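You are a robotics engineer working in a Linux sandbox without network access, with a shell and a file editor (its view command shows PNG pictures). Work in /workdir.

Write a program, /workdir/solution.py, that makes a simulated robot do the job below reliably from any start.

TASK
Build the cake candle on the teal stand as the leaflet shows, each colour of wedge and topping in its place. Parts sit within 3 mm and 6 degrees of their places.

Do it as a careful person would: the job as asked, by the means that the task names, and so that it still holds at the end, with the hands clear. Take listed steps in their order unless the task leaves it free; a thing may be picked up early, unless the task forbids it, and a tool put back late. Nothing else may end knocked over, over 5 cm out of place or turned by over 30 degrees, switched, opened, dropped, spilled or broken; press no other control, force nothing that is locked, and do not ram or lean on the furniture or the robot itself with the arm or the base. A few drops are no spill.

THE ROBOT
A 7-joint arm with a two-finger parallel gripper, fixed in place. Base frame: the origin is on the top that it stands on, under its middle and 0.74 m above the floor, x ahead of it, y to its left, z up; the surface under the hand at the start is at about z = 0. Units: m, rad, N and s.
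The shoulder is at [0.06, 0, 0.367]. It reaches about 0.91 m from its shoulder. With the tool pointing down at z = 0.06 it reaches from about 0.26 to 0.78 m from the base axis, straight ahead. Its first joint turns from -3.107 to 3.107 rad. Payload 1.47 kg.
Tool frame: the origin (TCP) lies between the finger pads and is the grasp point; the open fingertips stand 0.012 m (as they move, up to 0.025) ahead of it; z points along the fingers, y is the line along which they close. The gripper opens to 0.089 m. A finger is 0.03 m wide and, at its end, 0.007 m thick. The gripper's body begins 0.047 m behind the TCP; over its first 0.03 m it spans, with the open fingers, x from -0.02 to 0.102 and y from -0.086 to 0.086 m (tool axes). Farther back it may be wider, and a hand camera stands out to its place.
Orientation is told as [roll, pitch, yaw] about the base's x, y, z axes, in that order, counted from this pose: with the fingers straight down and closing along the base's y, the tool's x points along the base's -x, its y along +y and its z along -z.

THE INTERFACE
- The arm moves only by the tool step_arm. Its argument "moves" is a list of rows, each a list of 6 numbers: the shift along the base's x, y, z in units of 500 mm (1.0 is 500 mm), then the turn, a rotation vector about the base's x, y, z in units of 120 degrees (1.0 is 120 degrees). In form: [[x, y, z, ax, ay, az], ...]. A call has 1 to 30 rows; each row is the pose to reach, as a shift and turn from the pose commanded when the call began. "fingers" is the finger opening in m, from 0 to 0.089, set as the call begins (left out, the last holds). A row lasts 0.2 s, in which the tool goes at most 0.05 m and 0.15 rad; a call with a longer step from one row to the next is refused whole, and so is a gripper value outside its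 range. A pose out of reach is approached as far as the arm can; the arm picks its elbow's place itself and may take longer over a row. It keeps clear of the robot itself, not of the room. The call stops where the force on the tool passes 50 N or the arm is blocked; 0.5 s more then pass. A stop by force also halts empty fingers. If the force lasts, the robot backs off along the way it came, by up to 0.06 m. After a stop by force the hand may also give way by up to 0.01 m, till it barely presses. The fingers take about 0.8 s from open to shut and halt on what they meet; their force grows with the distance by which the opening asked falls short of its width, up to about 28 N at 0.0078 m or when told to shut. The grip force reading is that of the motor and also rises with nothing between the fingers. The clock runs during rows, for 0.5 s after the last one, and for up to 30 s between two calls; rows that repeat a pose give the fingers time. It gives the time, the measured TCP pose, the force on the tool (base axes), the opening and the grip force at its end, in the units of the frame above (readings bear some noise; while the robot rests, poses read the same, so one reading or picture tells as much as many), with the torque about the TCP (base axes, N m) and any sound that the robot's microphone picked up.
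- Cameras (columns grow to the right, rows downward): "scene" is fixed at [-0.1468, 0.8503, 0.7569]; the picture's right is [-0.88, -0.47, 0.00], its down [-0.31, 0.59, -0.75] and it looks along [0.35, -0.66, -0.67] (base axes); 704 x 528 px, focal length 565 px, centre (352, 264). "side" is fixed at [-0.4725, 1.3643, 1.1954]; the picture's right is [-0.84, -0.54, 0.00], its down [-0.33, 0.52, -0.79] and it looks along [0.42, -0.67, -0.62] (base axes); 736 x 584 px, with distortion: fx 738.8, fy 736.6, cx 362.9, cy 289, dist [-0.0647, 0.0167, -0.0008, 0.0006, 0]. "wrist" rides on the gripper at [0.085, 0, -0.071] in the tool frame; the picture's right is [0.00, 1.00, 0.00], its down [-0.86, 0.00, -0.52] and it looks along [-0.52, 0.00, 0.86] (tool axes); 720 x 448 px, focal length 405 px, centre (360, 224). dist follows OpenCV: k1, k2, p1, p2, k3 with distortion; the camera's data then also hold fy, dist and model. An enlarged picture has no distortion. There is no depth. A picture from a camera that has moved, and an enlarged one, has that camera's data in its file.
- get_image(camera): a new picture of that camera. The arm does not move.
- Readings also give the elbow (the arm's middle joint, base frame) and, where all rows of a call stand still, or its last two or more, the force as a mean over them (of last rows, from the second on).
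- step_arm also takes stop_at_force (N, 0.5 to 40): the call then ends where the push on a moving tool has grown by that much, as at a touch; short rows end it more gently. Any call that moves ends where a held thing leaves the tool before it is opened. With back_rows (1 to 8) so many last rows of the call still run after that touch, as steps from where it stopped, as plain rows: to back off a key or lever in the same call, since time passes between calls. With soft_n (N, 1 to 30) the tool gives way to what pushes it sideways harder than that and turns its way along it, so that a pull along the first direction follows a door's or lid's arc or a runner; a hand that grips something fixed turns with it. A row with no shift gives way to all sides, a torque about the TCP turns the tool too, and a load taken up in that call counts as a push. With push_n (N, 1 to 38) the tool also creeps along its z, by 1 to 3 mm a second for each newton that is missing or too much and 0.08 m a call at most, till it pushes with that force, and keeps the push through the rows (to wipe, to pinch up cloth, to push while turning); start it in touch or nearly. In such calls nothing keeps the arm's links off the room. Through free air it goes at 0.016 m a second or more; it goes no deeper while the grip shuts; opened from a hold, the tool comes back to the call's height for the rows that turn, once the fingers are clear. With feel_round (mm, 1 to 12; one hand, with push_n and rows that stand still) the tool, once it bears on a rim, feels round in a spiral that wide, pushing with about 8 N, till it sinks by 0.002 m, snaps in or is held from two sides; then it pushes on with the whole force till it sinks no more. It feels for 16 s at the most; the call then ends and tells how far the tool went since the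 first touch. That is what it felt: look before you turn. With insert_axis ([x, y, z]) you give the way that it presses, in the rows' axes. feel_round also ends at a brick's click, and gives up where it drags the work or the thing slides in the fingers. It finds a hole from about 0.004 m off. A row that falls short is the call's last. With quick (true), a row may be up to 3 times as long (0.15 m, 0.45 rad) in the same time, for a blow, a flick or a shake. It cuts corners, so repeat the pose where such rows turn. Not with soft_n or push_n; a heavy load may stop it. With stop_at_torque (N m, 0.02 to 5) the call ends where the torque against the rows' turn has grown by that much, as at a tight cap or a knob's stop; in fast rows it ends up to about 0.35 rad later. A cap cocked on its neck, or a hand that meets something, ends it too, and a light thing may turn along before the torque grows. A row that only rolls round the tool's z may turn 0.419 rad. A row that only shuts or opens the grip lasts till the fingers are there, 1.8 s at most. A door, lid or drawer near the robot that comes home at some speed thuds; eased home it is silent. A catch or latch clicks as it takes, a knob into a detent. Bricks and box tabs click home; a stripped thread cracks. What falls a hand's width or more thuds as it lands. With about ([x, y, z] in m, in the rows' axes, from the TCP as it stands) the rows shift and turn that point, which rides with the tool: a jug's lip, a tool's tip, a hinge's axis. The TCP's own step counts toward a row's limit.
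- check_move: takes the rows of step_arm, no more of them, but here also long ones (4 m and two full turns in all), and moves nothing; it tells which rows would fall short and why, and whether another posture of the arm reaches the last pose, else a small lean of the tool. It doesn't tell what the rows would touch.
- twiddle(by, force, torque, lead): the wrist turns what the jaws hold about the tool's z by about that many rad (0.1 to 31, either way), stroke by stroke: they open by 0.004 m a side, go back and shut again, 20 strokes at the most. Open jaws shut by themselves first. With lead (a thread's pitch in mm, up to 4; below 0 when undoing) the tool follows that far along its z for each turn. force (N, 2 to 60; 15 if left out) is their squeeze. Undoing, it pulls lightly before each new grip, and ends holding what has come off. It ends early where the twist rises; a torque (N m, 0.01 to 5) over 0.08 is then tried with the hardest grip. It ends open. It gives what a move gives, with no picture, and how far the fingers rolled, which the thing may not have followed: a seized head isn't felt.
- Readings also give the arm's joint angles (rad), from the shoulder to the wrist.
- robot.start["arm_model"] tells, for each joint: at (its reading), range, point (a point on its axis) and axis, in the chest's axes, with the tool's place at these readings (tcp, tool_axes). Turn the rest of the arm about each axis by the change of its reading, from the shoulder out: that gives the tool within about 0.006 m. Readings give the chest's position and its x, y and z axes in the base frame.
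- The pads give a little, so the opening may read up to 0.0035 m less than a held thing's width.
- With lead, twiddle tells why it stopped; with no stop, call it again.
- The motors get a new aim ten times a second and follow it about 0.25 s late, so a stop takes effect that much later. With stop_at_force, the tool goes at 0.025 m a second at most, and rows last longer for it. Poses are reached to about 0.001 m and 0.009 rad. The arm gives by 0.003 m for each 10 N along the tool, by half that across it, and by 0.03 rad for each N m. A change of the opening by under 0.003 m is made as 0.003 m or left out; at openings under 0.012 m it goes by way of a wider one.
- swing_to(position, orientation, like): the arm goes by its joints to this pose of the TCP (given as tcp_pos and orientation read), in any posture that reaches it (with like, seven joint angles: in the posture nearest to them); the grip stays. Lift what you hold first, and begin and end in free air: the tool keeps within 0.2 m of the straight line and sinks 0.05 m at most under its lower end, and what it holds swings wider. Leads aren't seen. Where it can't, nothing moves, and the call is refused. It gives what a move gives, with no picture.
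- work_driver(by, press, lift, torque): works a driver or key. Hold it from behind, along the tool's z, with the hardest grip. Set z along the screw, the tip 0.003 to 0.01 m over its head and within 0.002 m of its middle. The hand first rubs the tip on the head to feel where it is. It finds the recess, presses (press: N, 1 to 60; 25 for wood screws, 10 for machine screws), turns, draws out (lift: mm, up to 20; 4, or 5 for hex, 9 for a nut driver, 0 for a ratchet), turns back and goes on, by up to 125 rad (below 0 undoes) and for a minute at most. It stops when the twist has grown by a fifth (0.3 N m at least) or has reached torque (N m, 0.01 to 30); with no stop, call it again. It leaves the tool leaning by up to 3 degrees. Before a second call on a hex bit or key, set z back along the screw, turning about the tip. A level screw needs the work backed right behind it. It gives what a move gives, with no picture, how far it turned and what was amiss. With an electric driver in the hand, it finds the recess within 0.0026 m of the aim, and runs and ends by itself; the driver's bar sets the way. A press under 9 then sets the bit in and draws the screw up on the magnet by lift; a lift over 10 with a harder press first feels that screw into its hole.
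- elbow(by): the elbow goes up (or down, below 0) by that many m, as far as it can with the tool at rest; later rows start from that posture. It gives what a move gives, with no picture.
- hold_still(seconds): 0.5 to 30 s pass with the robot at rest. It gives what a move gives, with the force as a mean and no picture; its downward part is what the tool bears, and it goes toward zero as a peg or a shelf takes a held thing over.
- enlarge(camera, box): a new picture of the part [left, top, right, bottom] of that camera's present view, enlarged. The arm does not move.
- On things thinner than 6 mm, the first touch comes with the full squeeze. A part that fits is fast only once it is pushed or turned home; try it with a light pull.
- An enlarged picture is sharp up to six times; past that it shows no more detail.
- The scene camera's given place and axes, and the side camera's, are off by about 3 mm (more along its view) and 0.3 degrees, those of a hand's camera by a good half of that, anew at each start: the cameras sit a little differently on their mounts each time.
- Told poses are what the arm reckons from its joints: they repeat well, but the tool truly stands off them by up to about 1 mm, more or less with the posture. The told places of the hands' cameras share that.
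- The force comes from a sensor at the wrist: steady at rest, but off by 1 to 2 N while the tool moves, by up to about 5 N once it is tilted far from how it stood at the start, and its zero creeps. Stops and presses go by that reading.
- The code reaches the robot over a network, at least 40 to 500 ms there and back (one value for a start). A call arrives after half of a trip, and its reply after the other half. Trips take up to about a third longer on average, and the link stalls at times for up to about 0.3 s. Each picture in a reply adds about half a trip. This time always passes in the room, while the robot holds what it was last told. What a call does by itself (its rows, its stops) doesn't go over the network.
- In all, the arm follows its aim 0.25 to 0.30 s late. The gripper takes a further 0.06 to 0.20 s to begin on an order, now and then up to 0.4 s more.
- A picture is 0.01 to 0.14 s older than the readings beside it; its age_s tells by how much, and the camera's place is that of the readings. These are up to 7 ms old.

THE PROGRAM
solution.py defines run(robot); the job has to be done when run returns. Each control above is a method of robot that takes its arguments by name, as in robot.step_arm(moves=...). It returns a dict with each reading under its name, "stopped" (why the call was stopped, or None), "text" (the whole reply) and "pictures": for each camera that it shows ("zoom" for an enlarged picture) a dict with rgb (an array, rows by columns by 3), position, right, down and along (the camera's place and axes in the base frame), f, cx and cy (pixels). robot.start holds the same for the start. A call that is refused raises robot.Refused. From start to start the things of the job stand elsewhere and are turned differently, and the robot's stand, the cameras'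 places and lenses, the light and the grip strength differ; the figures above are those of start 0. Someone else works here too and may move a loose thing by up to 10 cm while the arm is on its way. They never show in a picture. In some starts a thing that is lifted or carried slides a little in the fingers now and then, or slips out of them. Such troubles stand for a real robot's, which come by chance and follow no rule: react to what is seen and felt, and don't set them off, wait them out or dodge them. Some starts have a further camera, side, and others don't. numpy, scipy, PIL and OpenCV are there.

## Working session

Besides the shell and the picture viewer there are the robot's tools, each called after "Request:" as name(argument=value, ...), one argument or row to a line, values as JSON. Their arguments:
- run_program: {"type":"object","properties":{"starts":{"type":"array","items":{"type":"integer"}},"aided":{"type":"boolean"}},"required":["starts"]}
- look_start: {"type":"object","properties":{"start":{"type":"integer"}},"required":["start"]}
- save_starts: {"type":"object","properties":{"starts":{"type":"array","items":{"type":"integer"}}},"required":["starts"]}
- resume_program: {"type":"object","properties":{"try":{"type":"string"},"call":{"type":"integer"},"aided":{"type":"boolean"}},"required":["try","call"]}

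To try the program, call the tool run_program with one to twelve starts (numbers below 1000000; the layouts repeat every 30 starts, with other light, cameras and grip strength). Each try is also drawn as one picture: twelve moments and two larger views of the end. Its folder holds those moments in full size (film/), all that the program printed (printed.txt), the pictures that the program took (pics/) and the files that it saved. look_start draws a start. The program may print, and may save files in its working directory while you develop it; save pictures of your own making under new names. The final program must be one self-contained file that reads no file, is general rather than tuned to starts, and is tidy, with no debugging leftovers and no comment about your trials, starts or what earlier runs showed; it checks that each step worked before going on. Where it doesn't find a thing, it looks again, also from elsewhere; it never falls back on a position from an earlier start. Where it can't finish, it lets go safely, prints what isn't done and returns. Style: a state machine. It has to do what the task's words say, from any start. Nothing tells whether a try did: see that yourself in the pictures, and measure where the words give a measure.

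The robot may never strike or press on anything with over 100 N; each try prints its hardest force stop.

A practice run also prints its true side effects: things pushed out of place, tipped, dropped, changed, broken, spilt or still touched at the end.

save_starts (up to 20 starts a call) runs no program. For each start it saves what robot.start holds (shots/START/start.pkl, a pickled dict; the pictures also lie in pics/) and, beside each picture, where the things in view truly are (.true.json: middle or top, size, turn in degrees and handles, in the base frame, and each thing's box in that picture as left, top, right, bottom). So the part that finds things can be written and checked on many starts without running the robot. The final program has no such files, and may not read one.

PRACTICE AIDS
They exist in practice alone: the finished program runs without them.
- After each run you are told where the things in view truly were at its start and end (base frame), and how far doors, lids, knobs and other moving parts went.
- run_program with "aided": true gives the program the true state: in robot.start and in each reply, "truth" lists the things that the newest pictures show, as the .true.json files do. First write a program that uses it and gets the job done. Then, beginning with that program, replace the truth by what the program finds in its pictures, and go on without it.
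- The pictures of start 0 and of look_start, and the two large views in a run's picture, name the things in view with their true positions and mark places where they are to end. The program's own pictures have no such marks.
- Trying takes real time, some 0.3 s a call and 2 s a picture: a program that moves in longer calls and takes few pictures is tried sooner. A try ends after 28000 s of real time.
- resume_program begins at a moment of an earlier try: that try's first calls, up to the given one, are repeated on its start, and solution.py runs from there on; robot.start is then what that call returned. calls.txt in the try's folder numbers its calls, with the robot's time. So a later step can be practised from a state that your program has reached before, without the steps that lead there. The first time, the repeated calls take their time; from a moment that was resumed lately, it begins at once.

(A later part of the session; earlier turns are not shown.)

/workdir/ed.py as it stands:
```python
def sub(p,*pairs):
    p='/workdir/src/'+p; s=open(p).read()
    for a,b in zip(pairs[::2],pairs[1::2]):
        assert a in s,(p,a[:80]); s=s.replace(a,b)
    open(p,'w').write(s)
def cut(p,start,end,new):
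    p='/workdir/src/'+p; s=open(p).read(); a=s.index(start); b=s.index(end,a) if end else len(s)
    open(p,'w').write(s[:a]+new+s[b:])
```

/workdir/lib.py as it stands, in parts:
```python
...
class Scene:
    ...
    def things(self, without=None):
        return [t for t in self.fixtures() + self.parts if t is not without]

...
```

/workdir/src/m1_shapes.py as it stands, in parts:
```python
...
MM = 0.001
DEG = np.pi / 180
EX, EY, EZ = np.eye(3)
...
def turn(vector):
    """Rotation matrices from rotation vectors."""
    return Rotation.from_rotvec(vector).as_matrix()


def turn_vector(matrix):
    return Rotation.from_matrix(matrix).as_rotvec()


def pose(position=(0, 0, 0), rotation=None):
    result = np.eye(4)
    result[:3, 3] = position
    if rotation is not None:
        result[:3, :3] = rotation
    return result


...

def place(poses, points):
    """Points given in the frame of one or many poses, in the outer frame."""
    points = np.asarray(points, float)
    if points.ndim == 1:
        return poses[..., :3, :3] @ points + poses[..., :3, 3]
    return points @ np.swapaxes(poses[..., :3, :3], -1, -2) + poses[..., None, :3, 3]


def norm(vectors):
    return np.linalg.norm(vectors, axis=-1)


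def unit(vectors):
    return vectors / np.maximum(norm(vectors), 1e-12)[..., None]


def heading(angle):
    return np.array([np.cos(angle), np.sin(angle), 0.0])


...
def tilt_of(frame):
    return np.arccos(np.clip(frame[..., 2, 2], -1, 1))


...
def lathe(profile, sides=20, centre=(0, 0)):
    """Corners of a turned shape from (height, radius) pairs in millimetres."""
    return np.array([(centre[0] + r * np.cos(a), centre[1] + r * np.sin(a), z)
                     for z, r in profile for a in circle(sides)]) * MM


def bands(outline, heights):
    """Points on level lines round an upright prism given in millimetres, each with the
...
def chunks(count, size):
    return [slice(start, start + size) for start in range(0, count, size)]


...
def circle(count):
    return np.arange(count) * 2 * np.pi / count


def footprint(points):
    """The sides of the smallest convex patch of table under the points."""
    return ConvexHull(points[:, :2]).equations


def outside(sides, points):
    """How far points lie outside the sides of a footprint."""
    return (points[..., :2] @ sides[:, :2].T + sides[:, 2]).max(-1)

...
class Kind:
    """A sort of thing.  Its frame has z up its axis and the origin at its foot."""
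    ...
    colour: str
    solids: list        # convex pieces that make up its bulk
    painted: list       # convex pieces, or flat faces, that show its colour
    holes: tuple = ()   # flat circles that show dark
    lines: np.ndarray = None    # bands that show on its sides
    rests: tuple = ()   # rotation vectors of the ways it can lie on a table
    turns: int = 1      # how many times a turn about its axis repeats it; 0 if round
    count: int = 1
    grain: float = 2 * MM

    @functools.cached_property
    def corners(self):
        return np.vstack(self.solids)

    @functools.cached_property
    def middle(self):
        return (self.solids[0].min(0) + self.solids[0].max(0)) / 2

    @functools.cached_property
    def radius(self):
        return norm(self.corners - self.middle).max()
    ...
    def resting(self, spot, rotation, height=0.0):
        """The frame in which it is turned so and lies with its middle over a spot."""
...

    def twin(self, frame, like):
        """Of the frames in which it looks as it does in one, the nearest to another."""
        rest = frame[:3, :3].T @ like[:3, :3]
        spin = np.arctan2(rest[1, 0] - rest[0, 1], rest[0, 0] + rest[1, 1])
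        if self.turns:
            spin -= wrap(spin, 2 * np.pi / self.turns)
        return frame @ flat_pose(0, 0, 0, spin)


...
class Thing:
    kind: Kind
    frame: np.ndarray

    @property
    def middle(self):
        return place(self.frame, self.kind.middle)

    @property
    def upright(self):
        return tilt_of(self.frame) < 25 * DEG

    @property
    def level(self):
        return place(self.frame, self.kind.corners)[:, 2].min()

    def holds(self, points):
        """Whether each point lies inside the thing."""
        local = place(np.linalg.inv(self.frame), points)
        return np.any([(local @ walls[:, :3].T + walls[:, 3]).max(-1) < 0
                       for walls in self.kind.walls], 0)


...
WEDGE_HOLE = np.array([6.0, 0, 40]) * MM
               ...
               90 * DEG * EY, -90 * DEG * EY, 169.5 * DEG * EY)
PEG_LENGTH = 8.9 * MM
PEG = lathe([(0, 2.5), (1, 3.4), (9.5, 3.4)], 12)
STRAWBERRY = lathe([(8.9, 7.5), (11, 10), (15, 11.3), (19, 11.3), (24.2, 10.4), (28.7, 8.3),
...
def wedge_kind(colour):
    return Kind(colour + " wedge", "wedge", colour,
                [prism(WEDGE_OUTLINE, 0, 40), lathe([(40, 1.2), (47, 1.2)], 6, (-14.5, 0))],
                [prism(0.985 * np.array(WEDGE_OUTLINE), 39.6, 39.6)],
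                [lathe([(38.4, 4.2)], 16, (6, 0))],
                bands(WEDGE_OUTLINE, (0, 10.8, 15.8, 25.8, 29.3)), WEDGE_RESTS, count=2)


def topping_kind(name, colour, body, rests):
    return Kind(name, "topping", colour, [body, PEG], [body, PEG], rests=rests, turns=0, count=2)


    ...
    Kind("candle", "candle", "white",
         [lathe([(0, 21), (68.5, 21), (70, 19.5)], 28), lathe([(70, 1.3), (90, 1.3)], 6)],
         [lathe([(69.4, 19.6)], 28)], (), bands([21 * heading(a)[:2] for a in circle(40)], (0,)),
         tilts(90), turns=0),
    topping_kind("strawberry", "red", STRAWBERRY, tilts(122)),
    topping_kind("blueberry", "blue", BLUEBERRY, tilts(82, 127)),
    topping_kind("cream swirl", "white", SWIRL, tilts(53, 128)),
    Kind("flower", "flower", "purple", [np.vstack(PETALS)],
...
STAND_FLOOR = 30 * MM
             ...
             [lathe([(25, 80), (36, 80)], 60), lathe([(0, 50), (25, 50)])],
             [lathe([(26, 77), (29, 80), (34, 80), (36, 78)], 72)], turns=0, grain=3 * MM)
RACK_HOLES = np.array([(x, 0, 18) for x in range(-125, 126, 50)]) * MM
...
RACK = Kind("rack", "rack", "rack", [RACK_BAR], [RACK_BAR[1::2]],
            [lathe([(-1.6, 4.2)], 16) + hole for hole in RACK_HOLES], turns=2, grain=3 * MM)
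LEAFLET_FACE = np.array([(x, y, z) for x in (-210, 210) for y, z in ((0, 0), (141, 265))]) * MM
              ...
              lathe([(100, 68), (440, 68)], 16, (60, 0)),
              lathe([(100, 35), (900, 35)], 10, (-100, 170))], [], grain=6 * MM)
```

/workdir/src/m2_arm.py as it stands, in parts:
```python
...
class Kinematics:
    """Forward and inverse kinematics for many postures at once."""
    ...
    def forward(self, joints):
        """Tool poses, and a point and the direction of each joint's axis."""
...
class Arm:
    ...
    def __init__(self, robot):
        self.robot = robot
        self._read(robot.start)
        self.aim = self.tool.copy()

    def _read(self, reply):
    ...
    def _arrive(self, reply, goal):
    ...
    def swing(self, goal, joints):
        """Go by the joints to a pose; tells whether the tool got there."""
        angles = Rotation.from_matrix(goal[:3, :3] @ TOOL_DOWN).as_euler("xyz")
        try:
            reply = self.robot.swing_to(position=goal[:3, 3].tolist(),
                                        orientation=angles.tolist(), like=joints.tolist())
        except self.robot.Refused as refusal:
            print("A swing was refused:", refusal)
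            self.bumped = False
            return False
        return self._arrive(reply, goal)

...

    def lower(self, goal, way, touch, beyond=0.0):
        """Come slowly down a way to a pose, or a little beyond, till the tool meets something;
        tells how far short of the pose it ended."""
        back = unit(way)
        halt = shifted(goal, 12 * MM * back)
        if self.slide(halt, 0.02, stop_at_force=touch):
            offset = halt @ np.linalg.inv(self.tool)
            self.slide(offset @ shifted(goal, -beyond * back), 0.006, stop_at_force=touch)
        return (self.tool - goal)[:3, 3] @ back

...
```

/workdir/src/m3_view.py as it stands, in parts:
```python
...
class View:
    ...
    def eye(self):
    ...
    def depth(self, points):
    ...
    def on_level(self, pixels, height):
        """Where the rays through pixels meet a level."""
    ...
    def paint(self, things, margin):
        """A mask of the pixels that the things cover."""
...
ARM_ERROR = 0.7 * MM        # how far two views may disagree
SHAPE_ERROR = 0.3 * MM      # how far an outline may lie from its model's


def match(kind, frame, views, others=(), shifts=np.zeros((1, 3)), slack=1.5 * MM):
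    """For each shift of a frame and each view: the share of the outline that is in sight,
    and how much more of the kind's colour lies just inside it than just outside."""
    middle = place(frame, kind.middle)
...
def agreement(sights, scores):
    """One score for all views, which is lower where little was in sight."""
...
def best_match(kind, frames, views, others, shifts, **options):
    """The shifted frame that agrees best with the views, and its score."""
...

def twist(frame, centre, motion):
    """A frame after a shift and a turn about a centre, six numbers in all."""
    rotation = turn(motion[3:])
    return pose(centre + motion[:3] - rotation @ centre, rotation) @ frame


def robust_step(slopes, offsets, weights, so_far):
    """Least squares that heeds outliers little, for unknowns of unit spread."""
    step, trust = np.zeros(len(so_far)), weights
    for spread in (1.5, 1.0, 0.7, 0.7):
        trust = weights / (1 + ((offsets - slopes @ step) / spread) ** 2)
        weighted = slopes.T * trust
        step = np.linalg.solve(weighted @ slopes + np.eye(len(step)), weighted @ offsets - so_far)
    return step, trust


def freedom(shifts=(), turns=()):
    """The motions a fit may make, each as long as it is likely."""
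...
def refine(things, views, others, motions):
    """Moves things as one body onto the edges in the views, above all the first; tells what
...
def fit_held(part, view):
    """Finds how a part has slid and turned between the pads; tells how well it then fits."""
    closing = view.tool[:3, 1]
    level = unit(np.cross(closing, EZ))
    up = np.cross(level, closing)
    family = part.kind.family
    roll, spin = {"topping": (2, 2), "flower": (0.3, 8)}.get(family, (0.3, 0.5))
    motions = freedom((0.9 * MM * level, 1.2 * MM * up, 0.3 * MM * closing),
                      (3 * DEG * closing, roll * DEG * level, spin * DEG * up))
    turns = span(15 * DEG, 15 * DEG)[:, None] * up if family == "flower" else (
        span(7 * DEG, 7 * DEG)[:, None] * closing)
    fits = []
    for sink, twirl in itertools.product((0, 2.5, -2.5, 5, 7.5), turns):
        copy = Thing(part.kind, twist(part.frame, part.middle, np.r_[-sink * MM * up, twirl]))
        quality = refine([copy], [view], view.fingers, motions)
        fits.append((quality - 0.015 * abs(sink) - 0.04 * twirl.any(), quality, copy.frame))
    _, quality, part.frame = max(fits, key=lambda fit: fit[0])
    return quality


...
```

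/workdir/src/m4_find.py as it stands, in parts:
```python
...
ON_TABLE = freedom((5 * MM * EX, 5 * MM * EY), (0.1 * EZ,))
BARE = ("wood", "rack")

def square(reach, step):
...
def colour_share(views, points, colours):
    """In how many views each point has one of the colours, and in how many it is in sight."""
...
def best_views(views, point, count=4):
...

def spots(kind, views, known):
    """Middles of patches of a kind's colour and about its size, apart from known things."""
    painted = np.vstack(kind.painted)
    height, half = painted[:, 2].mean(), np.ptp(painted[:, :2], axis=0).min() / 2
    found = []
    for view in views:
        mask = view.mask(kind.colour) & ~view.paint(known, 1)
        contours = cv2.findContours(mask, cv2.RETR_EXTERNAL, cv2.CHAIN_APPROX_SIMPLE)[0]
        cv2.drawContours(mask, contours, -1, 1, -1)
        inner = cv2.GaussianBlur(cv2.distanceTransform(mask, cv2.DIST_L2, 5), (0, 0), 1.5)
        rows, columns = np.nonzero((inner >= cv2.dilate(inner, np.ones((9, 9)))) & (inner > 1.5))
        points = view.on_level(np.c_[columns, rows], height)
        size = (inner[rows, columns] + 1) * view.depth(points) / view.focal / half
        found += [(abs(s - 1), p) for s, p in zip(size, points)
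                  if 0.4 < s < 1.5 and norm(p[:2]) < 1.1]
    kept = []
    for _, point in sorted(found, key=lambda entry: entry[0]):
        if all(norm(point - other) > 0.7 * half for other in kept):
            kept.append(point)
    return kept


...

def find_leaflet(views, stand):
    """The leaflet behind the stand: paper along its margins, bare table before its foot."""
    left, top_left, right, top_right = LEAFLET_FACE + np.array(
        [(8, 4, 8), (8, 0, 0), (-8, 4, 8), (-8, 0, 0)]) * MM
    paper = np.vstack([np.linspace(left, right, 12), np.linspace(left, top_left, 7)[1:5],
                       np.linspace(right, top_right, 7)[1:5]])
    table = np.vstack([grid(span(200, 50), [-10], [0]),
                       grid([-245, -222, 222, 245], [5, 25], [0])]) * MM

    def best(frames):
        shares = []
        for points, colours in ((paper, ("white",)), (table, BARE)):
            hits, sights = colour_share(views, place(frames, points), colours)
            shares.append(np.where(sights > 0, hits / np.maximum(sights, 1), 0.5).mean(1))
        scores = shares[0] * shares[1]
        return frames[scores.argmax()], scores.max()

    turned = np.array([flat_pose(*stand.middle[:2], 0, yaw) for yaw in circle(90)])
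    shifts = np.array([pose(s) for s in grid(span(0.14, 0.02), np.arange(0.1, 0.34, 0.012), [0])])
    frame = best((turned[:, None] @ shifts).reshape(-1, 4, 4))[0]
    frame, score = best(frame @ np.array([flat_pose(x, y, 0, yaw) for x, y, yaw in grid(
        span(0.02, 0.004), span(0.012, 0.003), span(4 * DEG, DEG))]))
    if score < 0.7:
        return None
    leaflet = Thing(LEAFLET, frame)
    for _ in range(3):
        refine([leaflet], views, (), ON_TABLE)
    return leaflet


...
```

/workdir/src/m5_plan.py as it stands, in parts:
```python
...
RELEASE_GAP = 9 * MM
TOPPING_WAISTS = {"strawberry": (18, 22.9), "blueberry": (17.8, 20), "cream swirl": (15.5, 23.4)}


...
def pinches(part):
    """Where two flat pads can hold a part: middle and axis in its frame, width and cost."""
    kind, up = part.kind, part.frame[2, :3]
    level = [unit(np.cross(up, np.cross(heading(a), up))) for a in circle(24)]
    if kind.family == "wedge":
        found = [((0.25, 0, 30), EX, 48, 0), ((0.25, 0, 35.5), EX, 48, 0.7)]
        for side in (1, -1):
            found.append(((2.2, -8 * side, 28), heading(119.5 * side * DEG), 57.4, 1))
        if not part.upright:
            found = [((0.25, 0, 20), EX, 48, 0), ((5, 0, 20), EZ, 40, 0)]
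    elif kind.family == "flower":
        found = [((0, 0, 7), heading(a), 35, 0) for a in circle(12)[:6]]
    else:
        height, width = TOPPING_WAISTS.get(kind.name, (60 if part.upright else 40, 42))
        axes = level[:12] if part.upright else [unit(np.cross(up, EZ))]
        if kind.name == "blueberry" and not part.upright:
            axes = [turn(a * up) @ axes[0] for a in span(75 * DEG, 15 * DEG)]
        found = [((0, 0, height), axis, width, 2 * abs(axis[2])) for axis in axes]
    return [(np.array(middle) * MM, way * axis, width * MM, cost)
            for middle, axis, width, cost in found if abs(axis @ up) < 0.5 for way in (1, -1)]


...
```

View /workdir/tmp/a.png

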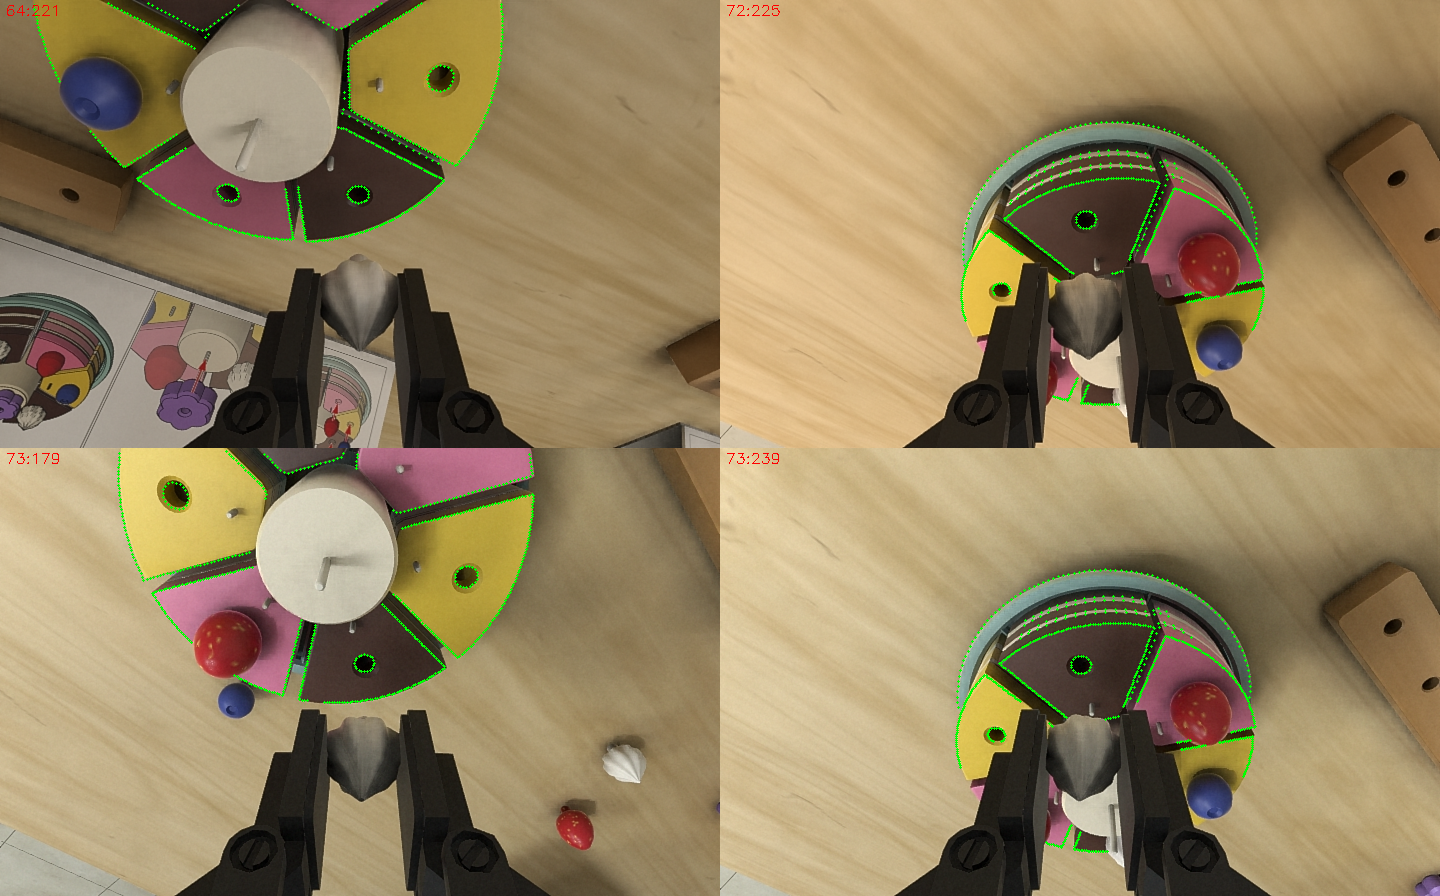

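```bash
cd /workdir; python3 - <<'E'
from ed import *
# ---- shapes
sub('m1_shapes.py',
'''    grain: float = 2 * MM
''','''    grain: float = 2 * MM
    deck: float = None  # the height at which other things can lie on it
    sockets: tuple = ()     # the mouths of its holes for pegs
    waist: tuple = None     # a topping's height and width where it is widest
''',
'''    def twin(self, frame, like):''','''    def nested(self, socket, rotation):
        """The frame in which a topping is turned so and has its peg, or else its belly, in a hole."""
        rise = -(self.solids[0] @ rotation[2]).min()
        if tilt_of(rotation) < 55 * DEG:
            along = -(rise + SOCKET_CHAMFER) / rotation[2, 2]
        else:
            along, rise = self.waist[0] * MM, rise - SOCKET_CHAMFER
        return pose(socket + np.r_[-along * rotation[:2, 2], rise], rotation)

    def twin(self, frame, like):''',
'''    def holds(self, points):''','''    @property
    def deck(self):
        """The level at which things can lie on it, if they can."""
        return self.frame[2, 3] + self.kind.deck if self.kind.deck and self.upright else None

    @property
    def sockets(self):
        return [place(self.frame, socket) for socket in self.kind.sockets] if self.upright else []

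    def covers(self, points, margin):
        """Whether points lie over or under its bulk."""
        return outside(footprint(place(self.frame, self.kind.solids[0])), points) < margin

    def holds(self, points):''',
'''WEDGE_RESTS, count=2)''','''WEDGE_RESTS, count=2,
                deck=WEDGE_HOLE[2], sockets=[WEDGE_HOLE])''',
'''PEG_LENGTH = 8.9 * MM
''','''SOCKET_CHAMFER = 1.6 * MM
PEG_LENGTH = 8.9 * MM
''',
'''def topping_kind(name, colour, body, rests):
    return Kind(name, "topping", colour, [body, PEG], [body, PEG], rests=rests, turns=0, count=2)''',
'''def topping_kind(name, colour, body, waist, rests):
    return Kind(name, "topping", colour, [body, PEG], [body, PEG], rests=rests, turns=0, count=2,
                waist=waist)''',
'''[lathe([(0, 21), (68.5, 21), (70, 19.5)], 28), lathe([(70, 1.3), (90, 1.3)], 6)],
         [lathe([(69.4, 19.6)], 28)], (), bands([21 * heading(a)[:2] for a in circle(40)], (0,)),''',
'''[lathe([(0, 21), (68.3, 21)], 28), lathe([(68.3, 1.3), (90, 1.3)], 6)],
         [lathe([(68.3, 20.2)], 28)], (), bands([21 * heading(a)[:2] for a in circle(120)], (0,)),''',
'STRAWBERRY, tilts','STRAWBERRY, (18, 22.9), tilts','BLUEBERRY, tilts','BLUEBERRY, (17.8, 20), tilts','SWIRL, tilts','SWIRL, (15.5, 23.4), tilts',
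''', turns=0, grain=3 * MM)''',''', turns=0, grain=3 * MM,
             deck=STAND_FLOOR)''',
''', turns=2, grain=3 * MM)''',''', turns=2, grain=3 * MM,
            deck=RACK_HOLES[0, 2], sockets=RACK_HOLES)''',
'''[], grain=6 * MM)''','''[], grain=6 * MM, deck=0.1)''')
# ---- arm
sub('m2_arm.py','''        self.robot = robot
        self._read(robot.start)''','''        self.robot = robot
        self.kinematics = Kinematics(robot.start)
        self._read(robot.start)''')
cut('m2_arm.py','        except self.robot.Refused','    def lower(','''        except self.robot.Refused:
            steps = int(np.abs(joints - self.joints).sum() / 0.05) + 2
            tools = [*self.kinematics.forward(np.linspace(self.joints, joints, steps)[1:])[0], goal]
            return all(self.follow(tools[chunk]) for chunk in chunks(len(tools), 20))
        return self._arrive(reply, goal)

    def follow(self, tools, **options):
        """Go through poses, one a row; tells whether the tool got to the last."""
        rows = [np.r_[(tool - self.aim)[:3, 3] / 0.5,
                      turn_vector(tool[:3, :3] @ self.aim[:3, :3].T) / (120 * DEG)].tolist()
                for tool in tools]
        return self._arrive(self.robot.step_arm(moves=rows, **options), tools[-1])

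    def slide(self, goal, speed=0.1, rests=0, **options):
        """Go straight to a pose; tells whether the tool got there."""
        motion = np.r_[(goal - self.aim)[:3, 3], turn_vector(goal[:3, :3] @ self.aim[:3, :3].T)]
        count = int(np.clip(np.ceil(max(norm(motion[:3]) / (0.2 * speed), norm(motion[3:]) / 0.1)),
                            1, 30 - rests))
        return self.follow([twist(self.aim, self.aim[:3, 3], motion * min(k / count, 1))
                            for k in range(1, count + rests + 1)], **options)

''')
s=open('src/m3_view.py').read(); a=s.index('def twist('); b=s.index('def robust_step'); tw=s[a:b]
sub('m3_view.py',tw,''); sub('m1_shapes.py','def place(poses',tw+'def place(poses')
cut('m3_view.py','    family = part.kind.family','    fits = []','''    pitch, roll, spin = LOOSENESS[part.kind.family]
    motions = freedom((0.9 * MM * level, 1.2 * MM * up, 0.3 * MM * closing),
                      (pitch * DEG * closing, roll * DEG * level, spin * DEG * up))
    turns = [np.zeros(3)] + [way * 2 * spread * DEG * axis for way in (1, -1)
                             for spread, axis in ((pitch, closing), (spin, up)) if spread > 2]
''')
sub('m3_view.py','''its model's

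''','''its model's
# How many degrees a part may pitch, roll and spin between the pads.
LOOSENESS = {"wedge": (3.5, 0.3, 0.5), "candle": (2.5, 0.3, 0.5), "topping": (1, 2, 2),
             "flower": (2, 0.3, 8)}

''')
# ---- find
cut('m4_find.py','def spots(','def find_leaflet','''def spots(kind, views, known, base):
    """Middles of patches of a kind's colour and about its size, on the table or on a base,
    apart from known things."""
    painted = np.vstack(kind.painted)
    height, half = painted[:, 2].mean(), np.ptp(painted[:, :2], axis=0).min() / 2
    if base:
        height, known = height + base.deck, [t for t in known if t.kind.colour == kind.colour]
    found = []
    for view in views:
        mask = view.mask(kind.colour) & ~view.paint(known, 1)
        contours = cv2.findContours(mask, cv2.RETR_EXTERNAL, cv2.CHAIN_APPROX_SIMPLE)[0]
        cv2.drawContours(mask, contours, -1, 1, -1)
        inner = cv2.GaussianBlur(cv2.distanceTransform(mask, cv2.DIST_L2, 5), (0, 0), 1.5)
        rows, columns = np.nonzero((inner >= cv2.dilate(inner, np.ones((9, 9)))) & (inner > 1.5))
        points = view.on_level(np.c_[columns, rows], height)
        size = (inner[rows, columns] + 1) * view.depth(points) / view.focal / half
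        within = base.covers(points, 8 * MM) if base else norm(points[:, :2]) < 1.1
        found += [(abs(s - 1), p) for s, p in zip(size[within], points[within]) if 0.4 < s < 1.5]
    kept = []
    for _, point in sorted(found, key=lambda entry: entry[0]):
        if all(norm(point - other) > 0.7 * half for other in kept):
            kept.append(point)
    return kept


def base_under(things, point):
    """The highest of the things on which something at a point may lie; None for the table."""
    return max((t for t in things if t.deck and t.deck < point[2] and t.covers(point, 3 * MM)),
               key=lambda thing: thing.deck, default=None)


def rest_frames(kind, spot, base):
    """The ways a thing may stand or lie at a spot, on the table or on a base."""
    yaws = np.arange(0, 360 / kind.turns, 10) * DEG if kind.turns else [0]
    rotations = [turn(yaw * EZ) for yaw in yaws]
    if kind.family == "topping":
        rotations += [turn(yaw * EZ) @ turn(rest) for rest in kind.rests for yaw in circle(16)]
    frames = [kind.resting(spot, rotation, base.deck if base else 0) for rotation in rotations]
    for socket in base.sockets if base and kind.waist else ():
        if norm((socket - spot)[:2]) < 22 * MM:
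            frames = [kind.nested(socket, np.eye(3)), *frames] + [
                kind.nested(socket, turn(yaw * EZ) @ turn(tilt))
                for tilt in tilts(25, 47, 70, 95) for yaw in circle(12)]
    return frames


def beside(things, spot):
    """The things that are near enough to a spot, or high enough, to hide it."""
    return [t for t in things
            if norm((t.middle - spot)[:2]) < t.kind.radius + 3 * t.middle[2] + 0.05]


def locate(kind, spot, views, others, reach, base=None, guesses=()):
    """The thing near a spot that fits the views best, above all the first, and its score."""
    others = beside(others, spot)
    frames = [*guesses, *rest_frames(kind, spot, base)]
    thing = Thing(kind, best_match(kind, frames, views, others, square(reach, reach / 6))[0])
    motions = ON_TABLE
    if base and (kind.family == "wedge" or not thing.upright):
        motions = np.hstack([ON_TABLE, UNEVEN * (0.4 if thing.upright else 1)])
    refine([thing], views, others, motions)
    return thing, agreement(*match(kind, thing.frame, views, others))[0]


def stands_on_table(kind, spot, views):
    """Whether there is bare table round a spot, as there isn't round a printed figure."""
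    ring = spot * (1, 1, 0) + np.array([(kind.radius + 12 * MM) * heading(a) for a in circle(24)])
    hits, sights = colour_share(views, ring, BARE)
    return hits.sum() > 0.3 * sights.sum()


def find(kind, views, known, count, bases=()):
    """The likeliest few things of a kind on the table or the bases, apart from known ones."""
    found = []
    for base in (None, *bases):
        for spot in spots(kind, views, known, base):
            near = best_views(views, spot)
            if not near or not (base or stands_on_table(kind, spot, views)) or any(
                    norm(thing.middle - spot) < kind.radius / 2 for _, thing in found):
                continue
            thing, score = locate(kind, spot, near, known, max(10 * MM, kind.radius / 3), base)
            if score > 0.5 and not any(other.holds(thing.middle) for other in known):
                found.append((score, thing))
    kept = []
    for _, thing in sorted(found, key=lambda entry: -entry[0]):
        if all(norm(np.cross(unit(thing.middle - views[0].eye), other.middle - thing.middle))
               > 0.6 * kind.radius for other in kept):
            kept.append(thing)
    return kept[:count]


''')
sub('m4_find.py','''BARE = (''','''UNEVEN = freedom((MM * EZ,), (0.12 * EX, 0.12 * EY))
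BARE = (''')
sub('m5_plan.py','''TOPPING_WAISTS = {"strawberry": (18, 22.9), "blueberry": (17.8, 20), "cream swirl": (15.5, 23.4)}
''','','TOPPING_WAISTS.get(kind.name, (60 if part.upright else 40, 42))','kind.waist or (60 if part.upright else 40, 42)')
E
./build.sh; sed -i 's/^DATA=/DATA=/' heldfit.py; for k in swirl candle straw blue; do echo $k; python3 heldfit.py $k | tail -3; done
```

```text
swirl
mean [ 0.01 -0.16 -0.14  0.15 -0.17  0.8   0.58 -0.19  0.04 -1.81] 
std [1.13 0.46 0.46 0.89 0.32 0.86 0.98 0.48 0.37 0.81] 
land pred [-0.58  0.03] [1.43 0.84] fit [-0.44  0.01] [1.3  0.67]
candle
mean [ 0.06 -0.42 -0.2   0.81 -0.61 -0.3   0.5  -0.56  0.39  1.41] 
std [1.1  0.49 0.56 1.51 0.43 1.08 0.26 0.44 0.66 1.9 ] 
land pred [-0.44  0.14] [1.14 0.57] fit [ 0.31 -0.05] [1.63 0.27]
straw
mean [ 0.1   0.14 -0.26  0.06  0.11  0.17  0.53  0.11 -0.07  0.12] 
std [0.67 0.52 0.41 0.65 0.58 0.46 0.63 0.7  0.49 0.39] 
land pred [-0.43  0.02] [0.79 0.51] fit [-0.47 -0.  ] [0.63 0.47]
blue
mean [ 0.54 -0.01 -0.06  0.58 -0.21  0.31  0.59 -0.22 -0.19 -0.12] 
std [0.64 0.5  0.75 0.59 0.54 0.43 0.49 0.73 0.54 0.73] 
land pred [-0.05  0.21] [0.87 0.58] fit [-0.    0.01] [0.7  0.34]
```

```bash
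cd /workdir && ls -la . src && wc -l src/* && cat build.sh
```

```text
.:
total 380
drwxr-xr-x  9 agent agent  4096 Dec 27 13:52 .
drwxr-xr-x 22 root  root   4096 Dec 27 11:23 ..
drwxr-xr-x  2 agent agent  4096 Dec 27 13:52 __pycache__
-rw-r--r--  1 agent agent  2548 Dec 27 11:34 base0.py
-rw-r--r--  1 agent agent  1921 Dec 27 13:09 bias.py
-rwxr-xr-x  1 agent agent   283 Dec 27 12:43 build.sh
-rw-r--r--  1 agent agent   927 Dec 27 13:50 cakefv.py
-rw-r--r--  1 agent agent  2523 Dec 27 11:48 colstat.py
-rw-r--r--  1 agent agent  3307 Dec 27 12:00 colstat2.py
-rw-r--r--  1 agent agent   181 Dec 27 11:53 data.py
-rw-r--r--  1 agent agent  1425 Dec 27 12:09 dev.py
-rw-r--r--  1 agent agent  1480 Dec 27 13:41 diffstat.py
-rw-r--r--  1 agent agent   343 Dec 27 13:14 ed.py
-rw-r--r--  1 agent agent   992 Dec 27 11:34 exp1.py
-rw-r--r--  1 agent agent  2098 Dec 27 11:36 exp2.py
-rw-r--r--  1 agent agent  3152 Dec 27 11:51 exp3.py
-rw-r--r--  1 agent agent  1899 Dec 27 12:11 findtest.py
-rw-r--r--  1 agent agent  3072 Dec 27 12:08 fingercal.py
-rw-r--r--  1 agent agent  1186 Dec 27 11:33 geo.py
-rw-r--r--  1 agent agent  1403 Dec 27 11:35 handview.py
-rw-r--r--  1 agent agent  2310 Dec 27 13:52 heldfit.py
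-rw-r--r--  1 agent agent   841 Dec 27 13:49 heldfv.py
-rw-r--r--  1 agent agent   775 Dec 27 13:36 heldstat.py
-rw-r--r--  1 agent agent  1184 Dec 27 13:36 heldview.py
-rw-r--r--  1 agent agent  1004 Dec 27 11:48 layouts.py
-rw-r--r--  1 agent agent   737 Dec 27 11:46 leaf.py
-rw-r--r--  1 agent agent 96187 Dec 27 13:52 lib.py
-rw-r--r--  1 agent agent  1322 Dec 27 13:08 logs.py
-rw-r--r--  1 agent agent   428 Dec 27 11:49 mkexp.py
-rw-r--r--  1 agent agent   628 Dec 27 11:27 mont.py
-rw-r--r--  1 agent agent   545 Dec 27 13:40 ov.py
drwxr-xr-x  2 agent agent  4096 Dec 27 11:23 pics
-rw-r--r--  1 agent agent  1569 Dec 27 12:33 plantest.py
-rw-r--r--  1 agent agent  1569 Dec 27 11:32 plotlay.py
-rw-r--r--  1 agent agent  1128 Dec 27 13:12 replay.py
-rw-r--r--  1 agent agent   767 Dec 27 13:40 rim.py
drwxr-xr-x 25 agent agent  4096 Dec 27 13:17 runs
-rw-r--r--  1 agent agent  2116 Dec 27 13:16 score.py
drwxr-xr-x 32 agent agent  4096 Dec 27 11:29 shots
-rw-r--r--  1 agent agent 96187 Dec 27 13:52 solution.py
drwxr-xr-x  2 agent agent  4096 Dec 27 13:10 src
drwxr-xr-x  3 agent agent  4096 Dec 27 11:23 start0
-rw-r--r--  1 agent agent   966 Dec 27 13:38 stripes.py
drwxr-xr-x  2 agent agent  4096 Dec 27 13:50 tmp
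-rw-r--r--  1 agent agent   426 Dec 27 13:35 tr.py
-rw-r--r--  1 agent agent   357 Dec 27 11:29 truth.py
-rw-r--r--  1 agent agent  1593 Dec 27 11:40 v2.py

src:
total 108
drwxr-xr-x 2 agent agent  4096 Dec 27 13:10 .
drwxr-xr-x 9 agent agent  4096 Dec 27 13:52 ..
-rw-r--r-- 1 agent agent  3277 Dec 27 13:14 dev_wrap.py
-rw-r--r-- 1 agent agent 13456 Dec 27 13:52 m1_shapes.py
-rw-r--r-- 1 agent agent  7756 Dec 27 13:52 m2_arm.py
-rw-r--r-- 1 agent agent 16353 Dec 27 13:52 m3_view.py
-rw-r--r-- 1 agent agent 12001 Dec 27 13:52 m4_find.py
-rw-r--r-- 1 agent agent 15934 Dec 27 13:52 m5_plan.py
-rw-r--r-- 1 agent agent 12251 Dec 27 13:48 m6_scene.py
-rw-r--r-- 1 agent agent 15159 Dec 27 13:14 m7_job.py
   52 src/dev_wrap.py
  360 src/m1_shapes.py
  160 src/m2_arm.py
  311 src/m3_view.py
  249 src/m4_find.py
  313 src/m5_plan.py
  265 src/m6_scene.py
  349 src/m7_job.py
 2059 total
#!/bin/bash
# build.sh: lib.py + dev solution.py ; build.sh final: clean solution.py
cd /workdir; cat src/m[0-9]*.py src/dev_wrap.py > lib.py
if [ "$1" = final ]; then cat src/m[0-9]*.py | grep -v '#D$' > solution.py; else cp lib.py solution.py; fi
python3 -m py_compile solution.py
```

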